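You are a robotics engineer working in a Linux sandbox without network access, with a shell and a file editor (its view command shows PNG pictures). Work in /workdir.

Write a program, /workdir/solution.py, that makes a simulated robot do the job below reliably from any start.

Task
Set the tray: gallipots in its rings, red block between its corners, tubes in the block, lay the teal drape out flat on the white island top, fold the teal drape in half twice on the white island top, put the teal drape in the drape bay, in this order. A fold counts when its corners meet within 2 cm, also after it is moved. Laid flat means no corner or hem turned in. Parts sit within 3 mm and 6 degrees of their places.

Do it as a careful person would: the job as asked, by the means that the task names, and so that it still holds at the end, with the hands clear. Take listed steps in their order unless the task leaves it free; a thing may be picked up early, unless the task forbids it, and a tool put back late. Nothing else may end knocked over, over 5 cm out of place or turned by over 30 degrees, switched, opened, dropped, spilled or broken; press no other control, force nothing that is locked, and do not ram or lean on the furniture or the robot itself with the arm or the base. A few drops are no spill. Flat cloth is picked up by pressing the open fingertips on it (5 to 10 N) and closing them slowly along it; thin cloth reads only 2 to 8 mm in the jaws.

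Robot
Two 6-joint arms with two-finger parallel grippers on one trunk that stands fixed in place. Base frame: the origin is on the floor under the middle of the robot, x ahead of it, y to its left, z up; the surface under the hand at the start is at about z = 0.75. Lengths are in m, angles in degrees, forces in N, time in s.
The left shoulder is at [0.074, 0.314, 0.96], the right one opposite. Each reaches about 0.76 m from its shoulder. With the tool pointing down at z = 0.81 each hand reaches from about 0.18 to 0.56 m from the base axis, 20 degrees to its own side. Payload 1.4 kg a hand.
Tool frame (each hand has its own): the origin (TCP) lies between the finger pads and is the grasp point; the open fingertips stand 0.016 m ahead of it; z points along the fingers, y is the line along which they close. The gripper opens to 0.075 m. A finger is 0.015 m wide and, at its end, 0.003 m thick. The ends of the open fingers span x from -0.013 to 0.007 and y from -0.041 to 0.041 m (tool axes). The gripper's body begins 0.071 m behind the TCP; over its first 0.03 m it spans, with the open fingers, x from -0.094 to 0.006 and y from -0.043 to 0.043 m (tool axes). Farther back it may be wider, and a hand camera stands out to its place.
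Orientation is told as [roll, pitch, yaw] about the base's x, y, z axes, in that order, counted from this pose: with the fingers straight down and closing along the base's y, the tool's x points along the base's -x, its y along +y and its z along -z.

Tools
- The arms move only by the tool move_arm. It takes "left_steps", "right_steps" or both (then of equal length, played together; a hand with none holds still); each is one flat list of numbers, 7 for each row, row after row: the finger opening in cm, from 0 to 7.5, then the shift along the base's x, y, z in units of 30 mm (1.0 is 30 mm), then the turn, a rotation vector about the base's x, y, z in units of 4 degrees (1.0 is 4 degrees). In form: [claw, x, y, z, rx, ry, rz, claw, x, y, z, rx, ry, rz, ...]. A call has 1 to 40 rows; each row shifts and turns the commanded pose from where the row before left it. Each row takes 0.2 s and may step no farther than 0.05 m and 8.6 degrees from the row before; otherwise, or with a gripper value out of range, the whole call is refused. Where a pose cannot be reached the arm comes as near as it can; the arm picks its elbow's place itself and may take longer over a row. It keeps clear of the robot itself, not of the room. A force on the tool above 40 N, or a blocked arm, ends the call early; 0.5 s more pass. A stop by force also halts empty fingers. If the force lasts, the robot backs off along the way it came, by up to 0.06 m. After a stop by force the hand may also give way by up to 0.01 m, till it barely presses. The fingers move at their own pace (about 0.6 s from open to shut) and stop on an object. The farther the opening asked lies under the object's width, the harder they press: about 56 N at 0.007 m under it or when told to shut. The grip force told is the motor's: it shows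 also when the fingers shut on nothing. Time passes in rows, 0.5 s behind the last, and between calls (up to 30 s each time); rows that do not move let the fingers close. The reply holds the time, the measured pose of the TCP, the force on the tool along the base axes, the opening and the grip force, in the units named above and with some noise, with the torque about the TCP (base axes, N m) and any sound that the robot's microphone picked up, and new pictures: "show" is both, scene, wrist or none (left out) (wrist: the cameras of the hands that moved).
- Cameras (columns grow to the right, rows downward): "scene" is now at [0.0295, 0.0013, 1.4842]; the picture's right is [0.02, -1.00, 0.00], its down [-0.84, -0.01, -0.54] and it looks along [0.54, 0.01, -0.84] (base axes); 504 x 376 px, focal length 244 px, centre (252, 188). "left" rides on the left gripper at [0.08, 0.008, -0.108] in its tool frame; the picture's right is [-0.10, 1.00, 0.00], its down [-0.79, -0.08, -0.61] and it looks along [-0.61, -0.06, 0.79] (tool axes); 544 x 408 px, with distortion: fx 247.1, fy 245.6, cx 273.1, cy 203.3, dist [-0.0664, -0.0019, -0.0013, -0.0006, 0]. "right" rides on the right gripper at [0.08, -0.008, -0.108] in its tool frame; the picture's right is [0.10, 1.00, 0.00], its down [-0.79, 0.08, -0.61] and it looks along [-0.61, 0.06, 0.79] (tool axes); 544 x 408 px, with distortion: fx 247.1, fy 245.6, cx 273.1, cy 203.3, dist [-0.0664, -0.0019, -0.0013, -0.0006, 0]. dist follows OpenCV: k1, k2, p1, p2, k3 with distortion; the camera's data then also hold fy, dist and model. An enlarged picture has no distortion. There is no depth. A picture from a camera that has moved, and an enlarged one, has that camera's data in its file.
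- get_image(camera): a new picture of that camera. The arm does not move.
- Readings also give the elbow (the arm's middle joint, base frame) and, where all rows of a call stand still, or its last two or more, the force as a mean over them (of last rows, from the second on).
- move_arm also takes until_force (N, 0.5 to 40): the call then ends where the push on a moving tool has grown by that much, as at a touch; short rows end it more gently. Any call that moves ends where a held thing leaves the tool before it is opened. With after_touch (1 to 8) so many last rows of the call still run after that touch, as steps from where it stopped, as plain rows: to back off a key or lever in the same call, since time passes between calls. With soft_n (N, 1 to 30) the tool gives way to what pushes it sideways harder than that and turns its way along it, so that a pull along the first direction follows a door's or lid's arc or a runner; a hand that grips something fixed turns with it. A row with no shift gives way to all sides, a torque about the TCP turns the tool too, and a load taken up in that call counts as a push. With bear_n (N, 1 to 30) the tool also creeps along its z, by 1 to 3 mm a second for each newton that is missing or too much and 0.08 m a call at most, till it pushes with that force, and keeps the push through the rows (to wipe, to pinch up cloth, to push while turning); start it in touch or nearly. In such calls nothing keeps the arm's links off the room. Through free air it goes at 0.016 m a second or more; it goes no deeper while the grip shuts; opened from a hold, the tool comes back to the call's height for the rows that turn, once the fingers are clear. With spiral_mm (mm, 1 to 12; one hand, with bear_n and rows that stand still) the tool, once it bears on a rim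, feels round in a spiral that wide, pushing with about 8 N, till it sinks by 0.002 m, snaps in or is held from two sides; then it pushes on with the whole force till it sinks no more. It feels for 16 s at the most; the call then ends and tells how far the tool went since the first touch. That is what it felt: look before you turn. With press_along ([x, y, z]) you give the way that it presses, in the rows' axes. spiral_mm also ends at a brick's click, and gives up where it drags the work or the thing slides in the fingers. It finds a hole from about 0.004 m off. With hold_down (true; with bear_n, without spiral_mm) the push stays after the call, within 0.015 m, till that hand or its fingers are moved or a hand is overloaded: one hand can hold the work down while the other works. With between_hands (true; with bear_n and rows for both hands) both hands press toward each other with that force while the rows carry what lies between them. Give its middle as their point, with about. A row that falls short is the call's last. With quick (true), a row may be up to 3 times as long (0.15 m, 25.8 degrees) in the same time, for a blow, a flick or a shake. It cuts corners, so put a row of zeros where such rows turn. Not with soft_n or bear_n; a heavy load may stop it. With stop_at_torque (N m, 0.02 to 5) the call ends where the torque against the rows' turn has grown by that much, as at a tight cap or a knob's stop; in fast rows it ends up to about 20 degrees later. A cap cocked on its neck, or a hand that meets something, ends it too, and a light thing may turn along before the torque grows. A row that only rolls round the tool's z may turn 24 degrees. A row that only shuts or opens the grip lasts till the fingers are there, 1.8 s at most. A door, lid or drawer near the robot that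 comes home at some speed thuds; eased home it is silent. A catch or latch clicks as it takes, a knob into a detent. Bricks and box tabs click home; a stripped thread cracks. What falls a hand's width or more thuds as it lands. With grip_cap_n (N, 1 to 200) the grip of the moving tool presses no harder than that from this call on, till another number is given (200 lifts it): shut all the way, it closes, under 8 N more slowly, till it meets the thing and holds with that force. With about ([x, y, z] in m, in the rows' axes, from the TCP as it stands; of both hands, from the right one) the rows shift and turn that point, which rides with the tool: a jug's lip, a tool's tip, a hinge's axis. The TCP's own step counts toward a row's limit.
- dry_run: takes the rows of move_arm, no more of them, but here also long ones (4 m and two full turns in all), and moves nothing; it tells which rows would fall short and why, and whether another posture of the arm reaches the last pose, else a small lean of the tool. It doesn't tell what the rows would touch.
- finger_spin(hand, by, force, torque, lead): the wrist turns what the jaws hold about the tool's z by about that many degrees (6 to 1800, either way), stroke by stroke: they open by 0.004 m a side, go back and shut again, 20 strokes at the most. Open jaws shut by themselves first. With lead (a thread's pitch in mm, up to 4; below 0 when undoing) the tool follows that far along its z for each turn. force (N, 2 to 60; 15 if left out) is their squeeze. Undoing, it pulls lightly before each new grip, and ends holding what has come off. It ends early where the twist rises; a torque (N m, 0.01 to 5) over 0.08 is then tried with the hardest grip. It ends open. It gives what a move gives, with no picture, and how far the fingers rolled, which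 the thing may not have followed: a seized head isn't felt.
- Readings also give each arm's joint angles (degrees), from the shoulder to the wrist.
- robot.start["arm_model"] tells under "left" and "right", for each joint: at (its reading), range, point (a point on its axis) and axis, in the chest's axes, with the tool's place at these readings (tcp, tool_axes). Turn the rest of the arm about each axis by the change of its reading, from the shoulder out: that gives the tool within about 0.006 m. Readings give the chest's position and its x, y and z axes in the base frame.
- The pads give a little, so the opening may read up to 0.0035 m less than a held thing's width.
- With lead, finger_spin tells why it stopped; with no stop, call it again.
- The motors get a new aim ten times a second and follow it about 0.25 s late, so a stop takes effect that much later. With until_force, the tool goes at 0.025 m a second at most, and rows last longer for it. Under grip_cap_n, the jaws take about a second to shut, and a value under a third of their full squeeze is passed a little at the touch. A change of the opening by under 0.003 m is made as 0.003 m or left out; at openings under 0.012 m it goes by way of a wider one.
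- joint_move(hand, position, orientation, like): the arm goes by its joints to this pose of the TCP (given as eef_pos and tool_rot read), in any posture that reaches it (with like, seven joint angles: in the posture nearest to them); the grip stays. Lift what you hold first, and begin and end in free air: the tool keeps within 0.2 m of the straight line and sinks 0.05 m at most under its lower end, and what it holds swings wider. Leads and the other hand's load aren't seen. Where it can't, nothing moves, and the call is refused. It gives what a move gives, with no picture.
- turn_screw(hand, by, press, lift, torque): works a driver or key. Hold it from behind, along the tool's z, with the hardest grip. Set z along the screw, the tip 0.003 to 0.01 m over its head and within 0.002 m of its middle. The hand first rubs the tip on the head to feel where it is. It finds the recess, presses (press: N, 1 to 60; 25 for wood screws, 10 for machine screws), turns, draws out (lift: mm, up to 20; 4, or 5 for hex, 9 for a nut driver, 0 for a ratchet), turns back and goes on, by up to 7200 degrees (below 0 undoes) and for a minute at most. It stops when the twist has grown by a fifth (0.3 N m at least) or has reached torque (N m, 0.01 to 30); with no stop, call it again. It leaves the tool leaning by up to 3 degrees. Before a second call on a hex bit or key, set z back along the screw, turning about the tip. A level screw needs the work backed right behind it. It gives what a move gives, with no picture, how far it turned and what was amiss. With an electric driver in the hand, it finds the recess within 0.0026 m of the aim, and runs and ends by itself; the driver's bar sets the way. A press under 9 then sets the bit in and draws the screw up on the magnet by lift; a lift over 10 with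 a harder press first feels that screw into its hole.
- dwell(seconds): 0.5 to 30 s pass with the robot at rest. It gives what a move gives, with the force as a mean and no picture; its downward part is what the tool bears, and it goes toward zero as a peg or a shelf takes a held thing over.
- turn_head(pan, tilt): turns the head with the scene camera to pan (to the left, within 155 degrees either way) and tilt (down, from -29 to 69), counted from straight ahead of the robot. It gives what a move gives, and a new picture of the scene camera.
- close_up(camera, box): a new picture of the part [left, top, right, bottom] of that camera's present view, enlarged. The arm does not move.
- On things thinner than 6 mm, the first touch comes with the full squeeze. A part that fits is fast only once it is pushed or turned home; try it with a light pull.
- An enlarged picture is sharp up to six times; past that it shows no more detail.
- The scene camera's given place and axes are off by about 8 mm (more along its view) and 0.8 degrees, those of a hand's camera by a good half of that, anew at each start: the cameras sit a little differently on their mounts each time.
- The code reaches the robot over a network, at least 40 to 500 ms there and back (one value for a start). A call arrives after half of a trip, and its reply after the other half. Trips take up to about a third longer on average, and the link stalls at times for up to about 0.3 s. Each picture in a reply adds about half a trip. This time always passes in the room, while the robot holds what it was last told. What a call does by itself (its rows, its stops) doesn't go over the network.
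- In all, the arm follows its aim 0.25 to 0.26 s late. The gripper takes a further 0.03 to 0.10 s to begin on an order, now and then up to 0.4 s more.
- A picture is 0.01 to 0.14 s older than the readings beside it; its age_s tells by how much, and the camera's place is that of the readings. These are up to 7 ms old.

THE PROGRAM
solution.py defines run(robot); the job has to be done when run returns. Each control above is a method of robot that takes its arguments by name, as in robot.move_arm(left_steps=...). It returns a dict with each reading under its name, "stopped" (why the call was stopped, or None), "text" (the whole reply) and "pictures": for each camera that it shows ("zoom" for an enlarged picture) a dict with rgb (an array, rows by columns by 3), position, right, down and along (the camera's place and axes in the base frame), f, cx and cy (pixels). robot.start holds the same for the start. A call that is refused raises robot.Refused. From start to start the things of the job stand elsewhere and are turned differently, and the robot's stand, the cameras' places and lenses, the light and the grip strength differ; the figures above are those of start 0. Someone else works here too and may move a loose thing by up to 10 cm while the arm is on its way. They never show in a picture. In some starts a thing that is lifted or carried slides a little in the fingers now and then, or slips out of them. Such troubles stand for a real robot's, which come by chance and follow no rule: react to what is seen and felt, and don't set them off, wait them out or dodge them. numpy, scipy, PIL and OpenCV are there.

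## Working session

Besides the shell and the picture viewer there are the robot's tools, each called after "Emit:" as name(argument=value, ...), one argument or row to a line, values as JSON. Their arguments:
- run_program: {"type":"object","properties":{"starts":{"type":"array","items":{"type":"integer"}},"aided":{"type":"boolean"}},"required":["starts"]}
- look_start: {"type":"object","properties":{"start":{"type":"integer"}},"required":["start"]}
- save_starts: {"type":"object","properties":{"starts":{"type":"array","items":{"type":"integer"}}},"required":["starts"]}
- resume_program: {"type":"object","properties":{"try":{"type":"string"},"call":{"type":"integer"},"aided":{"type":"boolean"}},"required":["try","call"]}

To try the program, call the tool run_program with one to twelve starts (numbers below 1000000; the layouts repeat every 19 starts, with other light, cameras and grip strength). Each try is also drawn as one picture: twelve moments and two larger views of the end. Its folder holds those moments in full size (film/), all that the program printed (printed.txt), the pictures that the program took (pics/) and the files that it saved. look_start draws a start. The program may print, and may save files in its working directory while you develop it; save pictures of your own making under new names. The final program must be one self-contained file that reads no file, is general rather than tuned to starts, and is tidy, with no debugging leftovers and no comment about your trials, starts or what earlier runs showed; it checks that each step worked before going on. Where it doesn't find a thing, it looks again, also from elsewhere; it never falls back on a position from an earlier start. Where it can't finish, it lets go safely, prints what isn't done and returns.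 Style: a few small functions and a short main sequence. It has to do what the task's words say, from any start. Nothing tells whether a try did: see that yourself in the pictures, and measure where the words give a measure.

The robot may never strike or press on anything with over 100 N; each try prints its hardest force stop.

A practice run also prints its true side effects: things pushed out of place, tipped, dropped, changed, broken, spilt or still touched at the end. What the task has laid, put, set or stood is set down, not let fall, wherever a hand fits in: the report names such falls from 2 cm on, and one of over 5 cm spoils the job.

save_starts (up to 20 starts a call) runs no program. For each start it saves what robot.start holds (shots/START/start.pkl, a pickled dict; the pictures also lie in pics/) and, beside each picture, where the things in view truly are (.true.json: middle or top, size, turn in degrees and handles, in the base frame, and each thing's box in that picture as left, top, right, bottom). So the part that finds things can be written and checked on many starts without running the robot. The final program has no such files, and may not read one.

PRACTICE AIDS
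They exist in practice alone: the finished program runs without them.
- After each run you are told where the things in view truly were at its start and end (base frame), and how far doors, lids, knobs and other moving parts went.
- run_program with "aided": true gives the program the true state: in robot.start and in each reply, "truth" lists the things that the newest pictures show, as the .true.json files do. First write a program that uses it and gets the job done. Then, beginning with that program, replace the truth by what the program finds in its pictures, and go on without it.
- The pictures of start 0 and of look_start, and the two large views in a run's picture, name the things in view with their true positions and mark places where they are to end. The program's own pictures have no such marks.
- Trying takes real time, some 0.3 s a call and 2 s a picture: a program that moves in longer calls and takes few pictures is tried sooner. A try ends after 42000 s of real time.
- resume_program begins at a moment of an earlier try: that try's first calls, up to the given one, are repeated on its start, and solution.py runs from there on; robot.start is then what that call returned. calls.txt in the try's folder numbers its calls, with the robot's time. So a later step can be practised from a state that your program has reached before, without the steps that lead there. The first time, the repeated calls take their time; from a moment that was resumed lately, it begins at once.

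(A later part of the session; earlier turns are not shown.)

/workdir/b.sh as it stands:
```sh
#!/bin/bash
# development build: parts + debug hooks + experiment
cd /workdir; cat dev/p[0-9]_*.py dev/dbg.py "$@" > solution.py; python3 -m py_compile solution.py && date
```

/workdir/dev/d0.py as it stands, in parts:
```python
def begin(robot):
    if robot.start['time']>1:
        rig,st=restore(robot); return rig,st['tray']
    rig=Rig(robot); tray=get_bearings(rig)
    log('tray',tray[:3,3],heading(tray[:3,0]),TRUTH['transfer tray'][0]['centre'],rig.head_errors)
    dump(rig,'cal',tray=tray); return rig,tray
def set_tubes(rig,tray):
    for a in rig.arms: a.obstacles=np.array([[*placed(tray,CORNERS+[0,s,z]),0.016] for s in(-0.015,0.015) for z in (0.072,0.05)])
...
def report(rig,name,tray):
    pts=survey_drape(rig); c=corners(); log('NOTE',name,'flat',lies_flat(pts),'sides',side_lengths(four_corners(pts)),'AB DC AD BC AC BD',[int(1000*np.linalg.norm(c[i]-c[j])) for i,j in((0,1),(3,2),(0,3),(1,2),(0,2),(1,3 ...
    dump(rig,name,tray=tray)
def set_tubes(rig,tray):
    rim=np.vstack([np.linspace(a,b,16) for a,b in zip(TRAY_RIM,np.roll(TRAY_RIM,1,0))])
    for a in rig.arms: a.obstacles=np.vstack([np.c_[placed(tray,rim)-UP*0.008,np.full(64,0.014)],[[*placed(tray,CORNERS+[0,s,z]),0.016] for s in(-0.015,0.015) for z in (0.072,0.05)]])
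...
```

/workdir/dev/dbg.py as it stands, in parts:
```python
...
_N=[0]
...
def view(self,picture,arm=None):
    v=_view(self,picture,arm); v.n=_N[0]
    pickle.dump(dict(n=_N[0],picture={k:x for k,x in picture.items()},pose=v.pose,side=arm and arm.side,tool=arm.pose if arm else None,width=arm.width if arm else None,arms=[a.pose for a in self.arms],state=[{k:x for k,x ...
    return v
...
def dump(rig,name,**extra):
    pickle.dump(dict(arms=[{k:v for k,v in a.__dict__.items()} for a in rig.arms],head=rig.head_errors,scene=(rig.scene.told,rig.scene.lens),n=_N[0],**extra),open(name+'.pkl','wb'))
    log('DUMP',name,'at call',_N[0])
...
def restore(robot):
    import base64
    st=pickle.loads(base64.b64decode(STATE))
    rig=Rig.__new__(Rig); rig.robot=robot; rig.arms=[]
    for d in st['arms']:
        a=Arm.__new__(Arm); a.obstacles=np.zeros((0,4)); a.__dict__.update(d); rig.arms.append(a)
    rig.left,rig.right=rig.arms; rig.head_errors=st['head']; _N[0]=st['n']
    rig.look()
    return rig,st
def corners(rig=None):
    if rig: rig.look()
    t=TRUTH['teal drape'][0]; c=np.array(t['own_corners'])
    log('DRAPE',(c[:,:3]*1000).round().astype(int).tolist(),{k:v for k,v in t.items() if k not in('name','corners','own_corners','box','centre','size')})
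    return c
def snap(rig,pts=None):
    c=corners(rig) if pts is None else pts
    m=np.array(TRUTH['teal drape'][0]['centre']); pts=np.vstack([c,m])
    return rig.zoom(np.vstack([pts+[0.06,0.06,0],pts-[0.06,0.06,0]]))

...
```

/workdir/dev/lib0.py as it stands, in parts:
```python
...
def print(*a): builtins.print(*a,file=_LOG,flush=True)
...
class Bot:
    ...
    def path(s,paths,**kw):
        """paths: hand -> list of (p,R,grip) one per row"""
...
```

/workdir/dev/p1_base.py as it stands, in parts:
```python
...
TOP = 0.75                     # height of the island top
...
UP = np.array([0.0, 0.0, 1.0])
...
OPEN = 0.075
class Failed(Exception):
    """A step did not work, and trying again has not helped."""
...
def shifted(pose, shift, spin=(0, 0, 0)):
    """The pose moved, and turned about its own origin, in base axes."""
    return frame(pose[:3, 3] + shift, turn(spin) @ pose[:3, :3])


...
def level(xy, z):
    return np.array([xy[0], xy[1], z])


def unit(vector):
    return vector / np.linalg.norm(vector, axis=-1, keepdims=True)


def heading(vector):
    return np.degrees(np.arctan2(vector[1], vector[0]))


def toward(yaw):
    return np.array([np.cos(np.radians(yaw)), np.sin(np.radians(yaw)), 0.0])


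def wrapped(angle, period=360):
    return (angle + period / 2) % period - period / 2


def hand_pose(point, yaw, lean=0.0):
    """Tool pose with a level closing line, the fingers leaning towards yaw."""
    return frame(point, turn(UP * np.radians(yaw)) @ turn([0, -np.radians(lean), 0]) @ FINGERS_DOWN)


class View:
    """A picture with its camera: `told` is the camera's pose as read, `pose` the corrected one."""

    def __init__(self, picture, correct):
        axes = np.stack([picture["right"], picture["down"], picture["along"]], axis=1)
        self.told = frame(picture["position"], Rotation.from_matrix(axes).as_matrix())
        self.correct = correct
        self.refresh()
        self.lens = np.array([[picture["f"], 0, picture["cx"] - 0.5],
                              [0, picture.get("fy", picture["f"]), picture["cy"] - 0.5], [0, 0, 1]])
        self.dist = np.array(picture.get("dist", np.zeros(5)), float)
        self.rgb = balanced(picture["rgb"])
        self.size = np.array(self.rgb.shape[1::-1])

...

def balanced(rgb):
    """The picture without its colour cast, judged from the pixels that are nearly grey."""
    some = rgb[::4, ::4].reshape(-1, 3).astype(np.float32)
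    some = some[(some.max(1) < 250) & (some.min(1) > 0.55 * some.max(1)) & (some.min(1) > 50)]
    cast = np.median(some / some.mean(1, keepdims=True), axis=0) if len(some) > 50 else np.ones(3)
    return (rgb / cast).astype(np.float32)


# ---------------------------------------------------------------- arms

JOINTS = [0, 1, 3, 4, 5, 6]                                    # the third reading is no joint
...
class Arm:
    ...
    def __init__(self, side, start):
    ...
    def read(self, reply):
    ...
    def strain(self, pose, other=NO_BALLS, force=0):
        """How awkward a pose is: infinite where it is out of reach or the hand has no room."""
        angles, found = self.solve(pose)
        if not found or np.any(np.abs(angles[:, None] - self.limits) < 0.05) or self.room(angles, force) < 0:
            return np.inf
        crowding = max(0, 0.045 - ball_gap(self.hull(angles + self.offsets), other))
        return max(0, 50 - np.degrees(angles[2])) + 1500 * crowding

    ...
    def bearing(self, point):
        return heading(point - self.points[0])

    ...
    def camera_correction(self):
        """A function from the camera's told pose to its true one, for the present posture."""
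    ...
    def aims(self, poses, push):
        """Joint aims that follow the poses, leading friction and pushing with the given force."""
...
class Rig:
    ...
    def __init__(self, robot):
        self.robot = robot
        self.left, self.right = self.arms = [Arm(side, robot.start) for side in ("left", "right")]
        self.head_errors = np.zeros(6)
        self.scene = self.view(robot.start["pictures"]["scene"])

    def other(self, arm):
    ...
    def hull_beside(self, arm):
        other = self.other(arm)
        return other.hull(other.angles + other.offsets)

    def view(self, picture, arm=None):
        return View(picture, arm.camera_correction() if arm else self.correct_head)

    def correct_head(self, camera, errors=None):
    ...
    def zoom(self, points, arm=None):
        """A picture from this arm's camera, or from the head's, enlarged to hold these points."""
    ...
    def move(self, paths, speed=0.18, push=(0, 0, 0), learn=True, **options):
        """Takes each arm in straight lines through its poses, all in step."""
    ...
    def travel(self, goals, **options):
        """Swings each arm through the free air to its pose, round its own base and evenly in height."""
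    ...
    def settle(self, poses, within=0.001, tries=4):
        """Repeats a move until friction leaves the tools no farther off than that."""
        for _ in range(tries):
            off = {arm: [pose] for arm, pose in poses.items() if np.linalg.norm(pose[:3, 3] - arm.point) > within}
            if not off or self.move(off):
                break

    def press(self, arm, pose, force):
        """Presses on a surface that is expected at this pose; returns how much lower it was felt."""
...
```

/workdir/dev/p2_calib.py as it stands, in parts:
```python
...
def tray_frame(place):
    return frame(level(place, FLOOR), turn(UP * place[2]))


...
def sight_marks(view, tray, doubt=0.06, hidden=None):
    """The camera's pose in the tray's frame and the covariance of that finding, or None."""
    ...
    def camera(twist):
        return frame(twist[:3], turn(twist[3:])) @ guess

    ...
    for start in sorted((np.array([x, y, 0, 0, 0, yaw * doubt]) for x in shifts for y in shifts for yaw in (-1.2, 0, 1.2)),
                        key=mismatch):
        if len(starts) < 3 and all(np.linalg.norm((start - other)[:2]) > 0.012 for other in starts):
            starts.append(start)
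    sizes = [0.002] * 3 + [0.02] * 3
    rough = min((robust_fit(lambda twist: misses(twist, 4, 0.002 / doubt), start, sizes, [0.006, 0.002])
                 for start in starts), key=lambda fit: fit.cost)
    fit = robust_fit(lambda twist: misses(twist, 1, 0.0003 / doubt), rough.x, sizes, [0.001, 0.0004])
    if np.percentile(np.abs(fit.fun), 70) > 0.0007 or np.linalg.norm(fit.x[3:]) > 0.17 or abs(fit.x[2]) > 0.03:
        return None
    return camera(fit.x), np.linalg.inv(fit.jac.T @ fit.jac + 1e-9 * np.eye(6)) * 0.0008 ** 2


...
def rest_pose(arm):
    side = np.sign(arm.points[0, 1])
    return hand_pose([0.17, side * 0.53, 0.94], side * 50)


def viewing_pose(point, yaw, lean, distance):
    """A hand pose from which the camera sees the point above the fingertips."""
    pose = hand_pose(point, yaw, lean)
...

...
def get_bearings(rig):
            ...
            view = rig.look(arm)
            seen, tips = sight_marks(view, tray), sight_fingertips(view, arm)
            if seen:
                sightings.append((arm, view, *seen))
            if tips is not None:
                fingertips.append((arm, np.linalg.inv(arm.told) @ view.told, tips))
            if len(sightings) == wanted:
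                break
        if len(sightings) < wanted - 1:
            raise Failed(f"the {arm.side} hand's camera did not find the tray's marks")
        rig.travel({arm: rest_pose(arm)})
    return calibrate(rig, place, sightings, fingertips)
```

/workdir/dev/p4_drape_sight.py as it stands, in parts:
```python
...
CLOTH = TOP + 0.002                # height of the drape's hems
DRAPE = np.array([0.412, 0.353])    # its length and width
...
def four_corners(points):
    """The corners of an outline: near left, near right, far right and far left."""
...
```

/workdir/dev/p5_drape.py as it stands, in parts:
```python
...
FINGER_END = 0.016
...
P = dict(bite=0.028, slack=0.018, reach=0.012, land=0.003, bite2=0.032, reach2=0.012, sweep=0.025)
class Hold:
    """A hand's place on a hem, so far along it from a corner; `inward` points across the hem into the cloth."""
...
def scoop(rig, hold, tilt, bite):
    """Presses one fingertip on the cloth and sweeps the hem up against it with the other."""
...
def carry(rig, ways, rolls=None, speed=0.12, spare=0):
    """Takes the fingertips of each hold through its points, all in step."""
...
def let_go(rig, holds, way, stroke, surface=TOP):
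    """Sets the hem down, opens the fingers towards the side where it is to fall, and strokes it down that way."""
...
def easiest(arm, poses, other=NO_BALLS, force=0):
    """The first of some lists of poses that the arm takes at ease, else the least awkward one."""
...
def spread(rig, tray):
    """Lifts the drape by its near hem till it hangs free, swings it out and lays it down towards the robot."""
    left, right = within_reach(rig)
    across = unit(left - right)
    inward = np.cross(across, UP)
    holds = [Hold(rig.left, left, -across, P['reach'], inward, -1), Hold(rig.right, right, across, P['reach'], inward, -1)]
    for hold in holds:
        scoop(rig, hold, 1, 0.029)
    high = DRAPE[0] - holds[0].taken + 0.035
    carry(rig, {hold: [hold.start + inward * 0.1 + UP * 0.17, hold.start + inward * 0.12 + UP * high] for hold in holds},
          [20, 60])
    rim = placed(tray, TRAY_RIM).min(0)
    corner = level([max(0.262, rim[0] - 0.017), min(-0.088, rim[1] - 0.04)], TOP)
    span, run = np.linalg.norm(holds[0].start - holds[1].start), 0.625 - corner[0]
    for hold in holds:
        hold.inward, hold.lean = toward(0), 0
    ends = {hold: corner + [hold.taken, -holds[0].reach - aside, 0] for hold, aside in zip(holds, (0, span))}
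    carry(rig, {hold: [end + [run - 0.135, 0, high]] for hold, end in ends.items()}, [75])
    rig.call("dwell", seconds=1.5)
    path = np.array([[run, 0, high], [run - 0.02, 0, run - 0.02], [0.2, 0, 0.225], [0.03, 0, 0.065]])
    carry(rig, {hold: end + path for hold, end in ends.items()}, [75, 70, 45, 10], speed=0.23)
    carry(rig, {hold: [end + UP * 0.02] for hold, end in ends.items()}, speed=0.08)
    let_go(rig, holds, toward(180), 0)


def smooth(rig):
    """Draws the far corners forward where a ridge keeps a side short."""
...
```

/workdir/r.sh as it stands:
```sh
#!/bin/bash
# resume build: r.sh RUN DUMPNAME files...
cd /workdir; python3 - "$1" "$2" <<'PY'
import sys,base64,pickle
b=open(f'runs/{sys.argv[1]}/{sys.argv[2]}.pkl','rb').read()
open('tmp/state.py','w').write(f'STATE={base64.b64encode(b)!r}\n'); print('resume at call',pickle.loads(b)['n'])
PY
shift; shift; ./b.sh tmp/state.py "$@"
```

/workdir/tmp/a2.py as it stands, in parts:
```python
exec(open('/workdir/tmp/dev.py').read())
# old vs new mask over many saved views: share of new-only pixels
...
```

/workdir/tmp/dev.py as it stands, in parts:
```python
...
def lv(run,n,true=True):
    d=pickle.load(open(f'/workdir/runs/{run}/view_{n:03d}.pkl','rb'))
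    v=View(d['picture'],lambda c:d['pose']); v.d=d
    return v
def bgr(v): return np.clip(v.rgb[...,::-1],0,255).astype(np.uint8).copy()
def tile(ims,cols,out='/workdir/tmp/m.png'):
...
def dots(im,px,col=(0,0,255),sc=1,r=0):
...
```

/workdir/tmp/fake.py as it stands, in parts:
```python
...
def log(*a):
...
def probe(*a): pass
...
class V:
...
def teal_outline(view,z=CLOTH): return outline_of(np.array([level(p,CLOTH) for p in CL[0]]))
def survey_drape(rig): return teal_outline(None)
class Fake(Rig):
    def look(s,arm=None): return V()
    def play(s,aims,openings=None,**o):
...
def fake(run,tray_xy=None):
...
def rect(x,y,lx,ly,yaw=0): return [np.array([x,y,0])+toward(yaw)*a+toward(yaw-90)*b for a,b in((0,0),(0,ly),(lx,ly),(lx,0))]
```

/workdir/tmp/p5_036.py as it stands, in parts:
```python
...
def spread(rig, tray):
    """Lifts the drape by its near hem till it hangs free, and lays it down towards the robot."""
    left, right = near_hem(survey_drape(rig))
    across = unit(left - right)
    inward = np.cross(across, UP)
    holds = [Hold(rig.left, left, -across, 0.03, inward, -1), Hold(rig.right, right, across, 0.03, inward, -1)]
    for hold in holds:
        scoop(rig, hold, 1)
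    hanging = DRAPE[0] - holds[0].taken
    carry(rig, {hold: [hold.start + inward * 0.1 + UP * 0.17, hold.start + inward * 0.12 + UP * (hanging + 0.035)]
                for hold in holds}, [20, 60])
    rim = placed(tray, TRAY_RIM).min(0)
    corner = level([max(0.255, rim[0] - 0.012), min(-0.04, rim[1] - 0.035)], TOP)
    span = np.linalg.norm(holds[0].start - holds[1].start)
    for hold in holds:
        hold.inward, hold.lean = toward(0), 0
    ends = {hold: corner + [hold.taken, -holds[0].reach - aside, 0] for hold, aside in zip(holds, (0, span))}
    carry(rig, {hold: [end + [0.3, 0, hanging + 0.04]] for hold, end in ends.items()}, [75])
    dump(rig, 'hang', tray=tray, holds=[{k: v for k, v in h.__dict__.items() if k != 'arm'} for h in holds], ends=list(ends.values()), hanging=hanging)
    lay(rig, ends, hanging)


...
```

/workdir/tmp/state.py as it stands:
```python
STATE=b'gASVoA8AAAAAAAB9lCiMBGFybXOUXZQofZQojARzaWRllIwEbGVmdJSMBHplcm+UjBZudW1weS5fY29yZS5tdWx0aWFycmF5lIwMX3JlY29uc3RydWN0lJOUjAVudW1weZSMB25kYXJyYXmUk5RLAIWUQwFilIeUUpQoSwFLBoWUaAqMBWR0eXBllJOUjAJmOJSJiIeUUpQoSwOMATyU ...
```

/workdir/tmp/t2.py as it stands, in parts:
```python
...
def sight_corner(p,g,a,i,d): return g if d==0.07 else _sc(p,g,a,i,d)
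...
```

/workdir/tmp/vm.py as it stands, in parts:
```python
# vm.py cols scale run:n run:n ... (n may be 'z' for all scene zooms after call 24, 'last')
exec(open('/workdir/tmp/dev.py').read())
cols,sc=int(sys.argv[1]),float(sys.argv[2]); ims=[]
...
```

```bash
cd /workdir; python3 - <<'E'
import re
s=open('dev/p1_base.py').read()
s=s.replace('''    def __init__(self, picture, correct):
''','''    def __init__(self, picture, correct, cast):
''').replace('''        self.rgb = balanced(picture["rgb"])
''','''        self.rgb = (picture["rgb"] / cast).astype(np.float32)
''')
a=s.index('def balanced(rgb)'); b=s.index('# ---------------------------------------------------------------- arms')
s=s[:a]+'''def colour_cast(rgb):
    """A camera's colour cast, judged from the lighter ones of the pixels that are nearly grey."""
    some = rgb[::4, ::4].reshape(-1, 3).astype(float)
    some = some[(some.max(1) < 250) & (some.min(1) > 0.55 * some.max(1)) & (some.min(1) > 50)]
    if len(some) < 200:
        return np.ones(3)
    some = some[some[:, 0] >= np.median(some[:, 0])]
    return np.median(some / some.mean(1, keepdims=True), axis=0)


'''+s[b:]
s=s.replace('''        self.head_errors = np.zeros(6)
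        self.scene =''','''        self.head_errors = np.zeros(6)
        self.casts = {camera: colour_cast(picture["rgb"]) for camera, picture in robot.start["pictures"].items()}
        self.scene =''')
s=s.replace('''        return View(picture, arm.camera_correction() if arm else self.correct_head)
''','''        if arm:
            return View(picture, arm.camera_correction(), self.casts[arm.side])
        return View(picture, self.correct_head, self.casts["scene"])
''')
open('dev/p1_base.py','w').write(s)
s=open('dev/dbg.py').read()
s=s.replace("head=self.head_errors,truth=","head=self.head_errors,cast=self.casts[arm.side if arm else 'scene'],truth=")
s=s.replace("head=rig.head_errors,scene=","head=rig.head_errors,casts=rig.casts,scene=")
s=s.replace("; _N[0]=st['n']\n","; _N[0]=st['n']\n    rig.casts=st.get('casts') or {c:np.ones(3) for c in('scene','left','right')}\n")
s=s.replace("    st=pickle.loads(base64.b64decode(STATE))\n","    sts=[pickle.loads(base64.b64decode(x)) for x in STATE]\n    st=min(sts,key=lambda st:sum(np.abs(np.radians(robot.start[d['side']+'_joint angles'])[JOINTS]-d['angles']).sum() for d in st['arms']))\n")
open('dev/dbg.py','w').write(s)
s=open('tmp/dev.py').read()
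s=s.replace("View(d['picture'],lambda c:d['pose'])","View(d['picture'],lambda c:d['pose'],d.get('cast',np.ones(3)))")
open('tmp/dev.py','w').write(s)
open('r.sh','w').write('''#!/bin/bash
# resume build: r.sh RUN1,RUN2 DUMPNAME files...
cd /workdir; python3 - "$1" "$2" <<'PY'
import sys,base64,pickle
L=[]
for r in sys.argv[1].split(','):
    b=open(f'runs/{r}/{sys.argv[2]}.pkl','rb').read(); L.append(base64.b64encode(b)); print(r,'resume at call',pickle.loads(b)['n'])
open('tmp/state.py','w').write(f'STATE={L!r}\\n')
PY
shift; shift; ./b.sh tmp/state.py "$@"
''')
E
python3 tmp/vm.py 4 0.6 042_3:-6,-5,-4,-3,-2,-1; cat tmp/t2.py | head -60
```

```text
exec(open('/workdir/tmp/fake.py').read())
Fake.call=lambda s,*a,**k: None
_sc=sight_corner
def sight_corner(p,g,a,i,d): return g if d==0.07 else _sc(p,g,a,i,d)
def attempt(name,f,*a):
    t=time.time()
    try: f(*a); print(' ',name,'ok %.0fs'%(time.time()-t))
    except Failed as e:
        import traceback; print(' ',name,'FAILED',e,[fr.name for fr in traceback.extract_tb(e.__traceback__)])
VERB[0]=False
_log=log
def log(*a):
    if 'touch' in a[0]: print('     ',a[1],a[-1])
for run,xy in (('036_start14',(.428,.08)),('036_start5',(.478,.13)),('036_start17',(.428,.23))):
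    print(run,xy)
    x0=max(.262,xy[0]-.202); y0=min(-.088,xy[1]-.17); yc=min(-.055,xy[1]-.16)
    rig,tray=fake(run,xy); CL[0]=rect(.3,y0-.08,.2,.353); attempt('spread',spread,rig,tray)
    rig,tray=fake(run,xy); CL[0]=rect(x0,y0,.385,.353); attempt('smooth',smooth,rig)
    rig,tray=fake(run,xy); attempt('nudge',slide_cloth,rig,rig.right,np.array([x0+.03,yc-.15,0]),np.array([-.015,-.01,0]));attempt('nudge',slide_cloth,rig,rig.right,np.array([x0+.38,yc-.15,0]),np.array([.015,-.01,0]))
    rig,tray=fake(run,xy); CL[0]=rect(x0,y0,.41,.353); attempt('fold1',fold_across,rig,tray)
    rig,tray=fake(run,xy); CL[0]=rect(x0-.01,yc,.405,.172,-3); attempt('fold2',fold_lengthwise,rig)
    rig,tray=fake(run,xy); CL[0]=rect(x0+.08,yc,.2,.172,-3); attempt('stow',stow,rig,tray)
```

View /workdir/tmp/m.png

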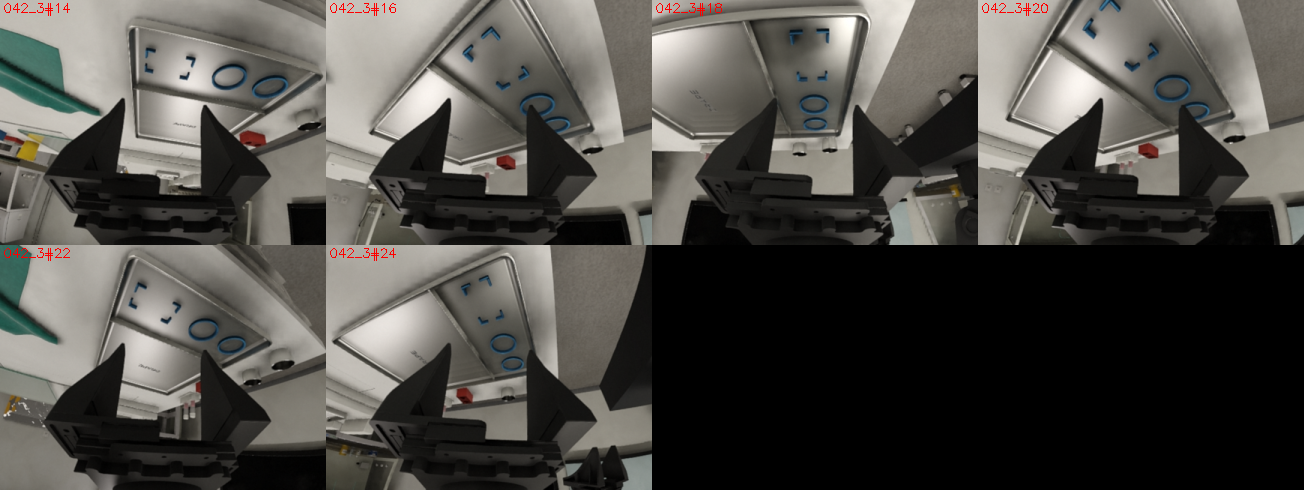

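```bash
cd /workdir; python3 - <<'E'
exec(open('/workdir/tmp/dev.py').read())
src2=open('dev/p2_calib.py').read().replace("    if np.percentile(np.abs(fit.fun), 70) > 0.0007","    print(len(rays),'p70',np.percentile(np.abs(fit.fun), 70).round(5),fit.x); DBG[:]=[pixels,camera(fit.x)]\n    if np.percentile(np.abs(fit.fun), 70) > 0.0007")
DBG=[]; exec(src2)
ims=[]
for n in (14,16,18,20,22,24):
    v=lv('042_start3',n); tray=tray_frame([.35,.23,0])
    r=sight_marks(v,tray); print(n,r is not None)
    im=cv2.resize(bgr(v)[:250,150:530],None,fx=1.4,fy=1.4); ims.append(dots(im,DBG[0]-[150,0],(0,255,255),1.4))
tile(ims,3)
E
```

```text
548 p70 0.0005 [ 0.0033 -0.0302 -0.0192 -0.0881  0.0648 -0.0013]
14 True
443 p70 0.00064 [ 0.003  -0.023  -0.0174 -0.054   0.0567  0.0171]
16 True
473 p70 0.00101 [ 0.0017 -0.0215 -0.0186 -0.0526  0.0355  0.0044]
18 False
504 p70 0.00028 [ 0.0061 -0.0264 -0.017  -0.0792  0.0561  0.0077]
20 True
466 p70 0.00059 [ 0.0029 -0.0302 -0.0207 -0.0906  0.0618  0.0027]
22 True
473 p70 0.00115 [-0.0003 -0.0252 -0.0171 -0.0523  0.0458  0.0117]
24 False
```

View /workdir/tmp/m.png

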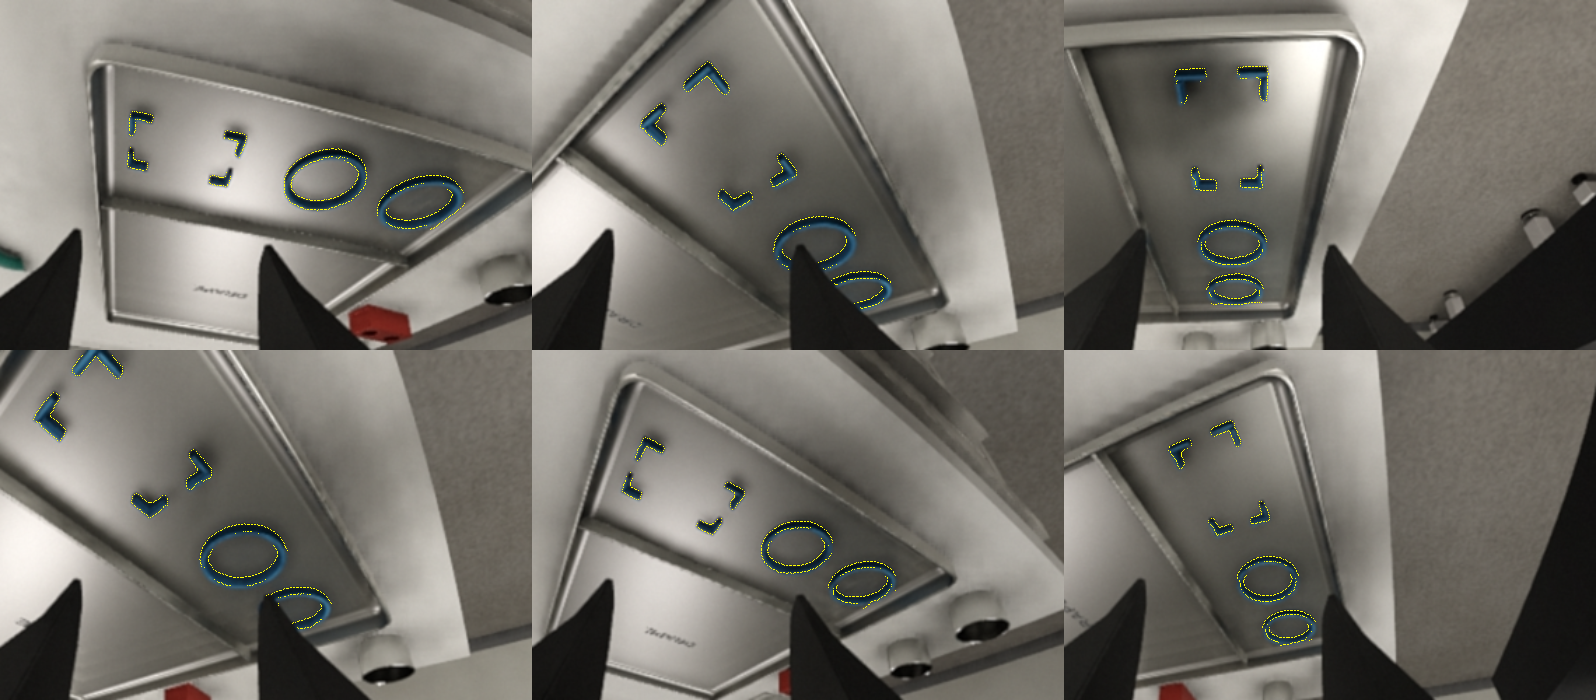

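```bash
cd /workdir; python3 - <<'E'
s=open('dev/p2_calib.py').read()
s=s.replace("""    if np.percentile(np.abs(fit.fun), 70) > 0.0007 or np.linalg.norm(fit.x[3:]) > 0.17 or abs(fit.x[2]) > 0.03:
""","""    blur = max(0.0007, 0.8 * np.linalg.norm(guess[:3, 3]) / view.lens[0, 0])
    if np.percentile(np.abs(fit.fun), 70) > blur or np.linalg.norm(fit.x[3:]) > 0.17 or abs(fit.x[2]) > 0.03:
""").replace("if len(sightings) < wanted - 1:","if len(sightings) < wanted - 2:")
open('dev/p2_calib.py','w').write(s)
s=open('dev/p5_drape.py').read()
s=s.replace("Hold(rig.left, left, -across, P['reach'], inward, -1), Hold(rig.right, right, across, P['reach'], inward, -1)","Hold(rig.left, left, -across, 0.03, inward, -1), Hold(rig.right, right, across, 0.03, inward, -1)")
open('dev/p5_drape.py','w').write(s)
E
cat tmp/fake.py
cat > dev/z0.py <<'E'

P.update(short=0.015,inset=0.006,slack=0.018,sweep=0,reach=0.015,iron_tilt=2)
def fingers_on(rig, still, way, widths, tilt, force, arms):
    """The hand, and its poses, that keep one fingertip on a point while the other lies so far from it, that way."""
    best=(np.inf,None)
    for lean in range(0,46,5):
        for arm in arms:
            for side in (1,-1):
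                hold=Hold(arm,still,None,0,way,side)
                poses=[hold.pose(still+(way*np.cos(np.radians(tilt))+UP*np.sin(np.radians(tilt)))*(w+0.003)/2,lean,tilt) for w in widths]
                cost=lean+max(arm.strain(p,rig.hull_beside(arm),force) for p in (poses[0],poses[-1],shifted(poses[0],UP*0.05)))
                best=min(best,(cost,(arm,poses)),key=lambda o:o[0])
        if best[0]<=lean+5: break
    if best[1] is None: raise Failed('out of reach')
    return best[1]
def stroke(rig, still, way, start, end, tilt, force, arms):
    widths=np.linspace(start,end,2+int(abs(end-start)/0.006))
    arm,poses=fingers_on(rig,level(still,CLOTH),way,widths,tilt,force,arms)
    arm.opening=start
    rig.travel({arm:shifted(poses[0],UP*0.04)})
    for _ in range(3):
        if abs(rig.press(arm,poses[0],force))<0.004: break
    log('NOTE stroke',arm.side,'err',(arm.point-poses[0][:3,3])*1000,'lean',np.degrees(np.arccos(-poses[0][2,2])).round())
    rig.play({arm:arm.aims(poses[1:]+poses[-1:],-force*UP)},{arm:np.r_[widths[1:],end]})
    log('NOTE stroke end',arm.width,(arm.point-poses[-1][:3,3])*1000)
    rig.move({arm:[shifted(arm.pose,UP*0.012),shifted(arm.pose,UP*0.07)]},speed=0.08,learn=False)
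def view_corner(rig,arm,p,out):
    box=p+np.array([[.05,.05,0],[-.05,-.05,0],[.05,-.05,0],[-.05,.05,0]])
    b=arm.bearing(p); arm.opening=0.075
    yaw=b+np.clip(wrapped(heading(-out)-b),-80,80)
    pose,=easiest(arm,([viewing_pose(p,yaw+(b-yaw)*k,lean,0.2)] for k in (0,.3,.6,1) for lean in range(0,36,5)),rig.hull_beside(arm))
    rig.travel({arm:pose}); return rig.zoom(box,arm)
def fold_z(rig,holds,length,tilt,bite,crease,short,inset):
    way=holds[0].inward
    for hold in holds[::-1]:
        scoop(rig,hold,tilt,bite)
        carry(rig,{hold:[hold.start+UP*0.015]},speed=0.08)
    span,half,ahead=np.linalg.norm(holds[0].start-holds[1].start),length/2-bite,crease-0.02-bite
    carry(rig,{hold:hold.start+hold.along*P['slack']/2+np.outer([0,ahead,ahead,ahead+0.005],way)+np.outer([0.06,half,half+0.06,half],UP) for hold in holds})
    free={hold:hold.corner+way*(crease+length/2) for hold in holds}
    for back,up in (([],[]),([0.45],[0.68]),([0.22,0.07],[0.42,0.22])):
        ends={hold:level(free[hold]+hold.along*(hold.reach+inset)-way*(hold.taken+P['land']+short),TOP) for hold in holds}
        closer=max(0,np.linalg.norm(ends[holds[0]]-ends[holds[1]])-span)/2
        if back:
            carry(rig,{hold:ends[hold]+(closer+max(0,P['slack']/2-inset))*hold.along+half*(np.outer(up,UP)-np.outer(back,way)) for hold in holds},speed=0.1)
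        for hold in holds if len(back)<2 else []:
            seen=sight_corner(teal_outline(rig.look(hold.arm)),free[hold],hold.along,-way,0.07)
            log('NOTE free',hold.arm.side,None if seen is None else (seen[:2],(seen-free[hold])[:2]))
            free[hold]=free[hold] if seen is None else seen
    for hold in holds: hold.roll=max(hold.roll,6)
    carry(rig,{hold:[ends[hold]+closer*hold.along+UP*0.02] for hold in holds},speed=0.1,spare=way*0.04)
    rig.settle({hold.arm:shifted(hold.arm.pose,ends[hold]+closer*hold.along+UP*0.018-hold.tip) for hold in holds},0.002,2)
    log('NOTE closer',round(closer,4),'tips',[hold.tip for hold in holds],[np.degrees(hold.arm.angles[2]).round() for hold in holds])
    probe(rig,'over')
    let_go(rig,holds,way,0,CLOTH)
    return [free[h] for h in holds]
def fold1(rig):
    left,right,far_right,far_left=four_corners(survey_drape(rig))
    way=unit(far_left+far_right-left-right); across=np.cross(UP,way)
    holds=[Hold(rig.left,left,-across,P['reach'],way,-1,roll=6),Hold(rig.right,right,across,P['reach'],way,-1,roll=6)]
    fold_z(rig,holds,DRAPE[0],1,P['bite'],0.01,P['short'],P['inset'])
    return way
def twist(rig,middle,path,force=5):
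    """path: list of (point, turn degrees)"""
    arm=rig.right; arm.opening=OPEN
    y0=-path[-1][1]/2
    pose=lambda p,t: hand_pose(level(p,CLOTH+FINGER_END),y0+t)
    rig.travel({arm:shifted(pose(middle,0),UP*0.05)})
    for _ in range(3):
        if abs(rig.press(arm,pose(middle,0),force))<0.004: break
    rig.move({arm:[pose(*p) for p in path]},speed=0.08,push=-force*UP)
    rig.move({arm:[shifted(arm.pose,UP*0.012),shifted(arm.pose,UP*0.07)]},speed=0.08,learn=False)
def pairs(rig,name,ps=((0,3),(1,2))):
    c=corners(rig); log('NOTE',name,[((c[a]-c[b])*1000).round().astype(int).tolist() for a,b in ps]); return c
def mend(rig,top,bot,way,along,arms,iron=True):
    """truth-driven: iron, then slide"""
    arm=arms[0]
    for step in (['iron'] if iron else [])+['slide','slide','look']:
        c=corners(); guess=level(c[bot],CLOTH)
        v=view_corner(rig,arm,guess,way-along); c=corners()
        seen=sight_corner(teal_outline(v),guess,along,-way,0.03)
        off=np.zeros(3) if seen is None else level(seen-c[bot],0)
        e=c[bot]-c[top]; log('NOTE mend',step,'top-bot',(-e*1000).round(),'cam off',(off*1000).round(),seen is None)
        if step=='iron':
            p=level(c[top],0)+off+along*0.012
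            p=p+way*((c[bot]+off-p)@way-P['short']-0.031-0.035)
            stroke(rig,p,way,0.012,0.075,P['iron_tilt'],5,arms)
        elif step=='slide':
            e=level(e,0); d=np.linalg.norm(e)
            if d<0.012 or (e@way<0.008 and -e@along<0.008): continue
            u=-unit(e); still=level(c[bot],0)+off+(along-way)*0.003
            stroke(rig,still,u,min(0.075,d+0.025),min(0.075,d+0.025)-(d-0.006),2,6,arms)
E
cat > dev/e19.py <<'E'
def run(robot):
    rig,tray=begin(robot); set_tubes(rig,tray)
    try:
        spread(rig,tray); smooth(rig); report(rig,'flat',tray)
        way=fold1(rig); report(rig,'fold1',tray); pairs(rig,'landed')
        across=np.cross(UP,way)
        mend(rig,1,2,way,across,[rig.right]); mend(rig,0,3,way,-across,[rig.right])
        rig.travel({rig.right:rest_pose(rig.right)}); report(rig,'mended',tray); pairs(rig,'mended')
        mid=four_corners(survey_drape(rig)).mean(0); t=90-heading(way)
        twist(rig,mid,[([.465,-.28],0),([.465,-.28],t),([.44,-.19],t)])
        rig.travel({rig.right:rest_pose(rig.right)}); report(rig,'turned',tray); pairs(rig,'turned')
    except Failed as e:
        import traceback; log('NOTE FAILED',e,[fr.name for fr in traceback.extract_tb(e.__traceback__)]); snap(rig)
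E
```

```text
# kinematics-only harness: exec() it, then rig,tray=fake('036_start14'); CL[0]= corner list
exec(open('/workdir/tmp/dev.py').read())
import time
def log(*a):
    if VERB[0]: print(*a)
VERB=[False]; CL=[None]; STAT={}
def probe(*a): pass
def dump(*a,**k): pass
class V:
    def refresh(s): pass
def outline_of(c): return np.vstack([np.linspace(a,b,200) for a,b in zip(c,np.roll(c,-1,0))])
def teal_outline(view,z=CLOTH): return outline_of(np.array([level(p,CLOTH) for p in CL[0]]))
def survey_drape(rig): return teal_outline(None)
class Fake(Rig):
    def look(s,arm=None): return V()
    def play(s,aims,openings=None,**o):
        c=s.clearance(aims); fn=sys._getframe(1); names=[]
        while fn: names.append(fn.f_code.co_name); fn=fn.f_back
        names='<'.join(n for n in names[:5] if n not in('move','<module>'))
        if c<0.03: print('   clearance %.3f'%c,names)
        for a,L in aims.items():
            pushing=np.abs(L[-1]-a.goal).max()>0.015 if hasattr(a,'goal') else False
            for q in L:
                h=a.hull(q)[:len(HAND_BALLS)]; st=(np.abs(h[:,:3])-h[:,3:]-[.17,.44,.852]).max(1).min()
                t=a.hull(q+a.offsets); ob=ball_gap(t,a.obstacles)
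                if st<0 or (ob<-0.002 and not pushing): print('   %s stand %.3f obstacle %.3f'%(a.side,st,ob),names); break
            j3=np.degrees(min(q[2] for q in L))
            if j3<38: print('   %s J3 %.0f'%(a.side,j3),names)
            a.aim=L[-1]; a.angles=a.goal.copy(); a.told=a.forward(a.angles)[0]
            if openings: a.opening=openings[a][-1]
            a.width=max(a.opening,0.002)
def fake(run,tray_xy=None):
    st=pickle.load(open(f'/workdir/runs/{run}/cal.pkl','rb'))
    rig=Fake.__new__(Fake); rig.left,rig.right=rig.arms=[mkarm(d) for d in st['arms']]
    tray=st['tray'] if tray_xy is None else tray_frame([tray_xy[0]-0.128,tray_xy[1],0])
    rim=np.vstack([np.linspace(a,b,16) for a,b in zip(TRAY_RIM,np.roll(TRAY_RIM,1,0))])
    for a in rig.arms: a.obstacles=np.vstack([np.c_[placed(tray,rim)-UP*0.008,np.full(64,0.014)],[[*placed(tray,CORNERS+[0,s,z]),0.016] for s in(-0.015,0.015) for z in (0.072,0.05)]])
    return rig,tray
def rect(x,y,lx,ly,yaw=0): return [np.array([x,y,0])+toward(yaw)*a+toward(yaw-90)*b for a,b in((0,0),(0,ly),(lx,ly),(lx,0))]
```

```bash
cd /workdir; cat > tmp/t3.py <<'E'
exec(open('/workdir/tmp/fake.py').read())
exec(open('/workdir/dev/z0.py').read())
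Fake.call=lambda s,*a,**k: None
Fake.zoom=lambda s,*a,**k: V()
_sc=sight_corner
def sight_corner(p,g,a,i,d): return g if d==0.07 else _sc(p,g,a,i,d)
def attempt(name,f,*a):
    t=time.time()
    try: f(*a); print(' ',name,'ok %.0fs'%(time.time()-t))
    except Failed as e:
        import traceback; print(' ',name,'FAILED',e,[fr.name for fr in traceback.extract_tb(e.__traceback__)])
def log(*a):
    if 'touch' in a[0]: print('     ',a[1],a[-1])
    if a[0]=='NOTE stroke': print('    stroke',a[1],a[-1])
X=toward(0); Y=toward(90)
for run,xy in (('036_start14',(.428,.08)),('036_start5',(.478,.13)),('036_start17',(.428,.23))):
    print(run,xy)
    x0=max(.262,xy[0]-.202); y0=min(-.088,xy[1]-.17)
    rig,tray=fake(run,xy); CL[0]=rect(x0,y0,.41,.353); attempt('fold1',fold1,rig)
    for y,al in ((y0,-Y),(y0-.353,Y)):
        p=level([x0+.216,y],CLOTH)
        attempt('view',view_corner,rig,rig.right,p,X-al)
        attempt('iron',stroke,rig,p-X*.08+al*.02,X,.012,.075,2,5,[rig.right])
        attempt('slide',stroke,rig,p,unit(al-X),.05,.03,2,5,[rig.right])
    attempt('twist',twist,rig,np.array([x0+.11,y0-.176,0]),[([.465,-.28],0),([.465,-.28],90),([.44,-.19],90)])
    rig.travel({rig.right:rest_pose(rig.right)})
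    CL[0]=rect(.264,-.088,.353,.203)
    l,r=CL[0][0],CL[0][1]
    attempt('fold2',fold_z,rig,[Hold(rig.left,level(l,CLOTH),-Y,.015,X,-1,roll=6),Hold(rig.right,level(r,CLOTH),Y,.015,X,1,lean=25,roll=6)],.353,3,.032,.02,0,0)
E
python3 tmp/t3.py
```

```text
036_start14 (0.428, 0.08)
      left 24.0
      right 6.0
  fold1 ok 1s
  view ok 0s
    stroke right 2.0
  iron ok 0s
    stroke right 2.0
  slide ok 0s
  view ok 0s
    stroke right 2.0
  iron ok 0s
    stroke right 2.0
  slide ok 0s
  twist ok 0s
   clearance 0.028 press<scoop<fold_z<attempt
   clearance 0.025 press<scoop<fold_z<attempt
   clearance 0.028 scoop<fold_z<attempt
      left 24.0
      right 5.0
  fold2 ok 1s
036_start5 (0.478, 0.13)
      left 36.0
      right 6.0
  fold1 ok 1s
  view ok 0s
    stroke right 2.0
  iron ok 0s
    stroke right 2.0
  slide ok 0s
  view ok 0s
    stroke right 2.0
  iron ok 0s
    stroke right 2.0
  slide ok 0s
  twist ok 0s
      left 24.0
      right 5.0
  fold2 ok 1s
036_start17 (0.428, 0.23)
      left 24.0
      right 6.0
  fold1 ok 1s
  view ok 0s
    stroke right 2.0
  iron ok 0s
    stroke right 2.0
  slide ok 0s
  view ok 0s
    stroke right 2.0
  iron ok 0s
    stroke right 2.0
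  slide ok 0s
  twist ok 0s
      left 24.0
      right 5.0
  fold2 ok 1s
```

```bash
cd /workdir; ./b.sh dev/d0.py dev/z0.py dev/e19.py
```

```text
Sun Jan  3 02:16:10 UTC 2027
```

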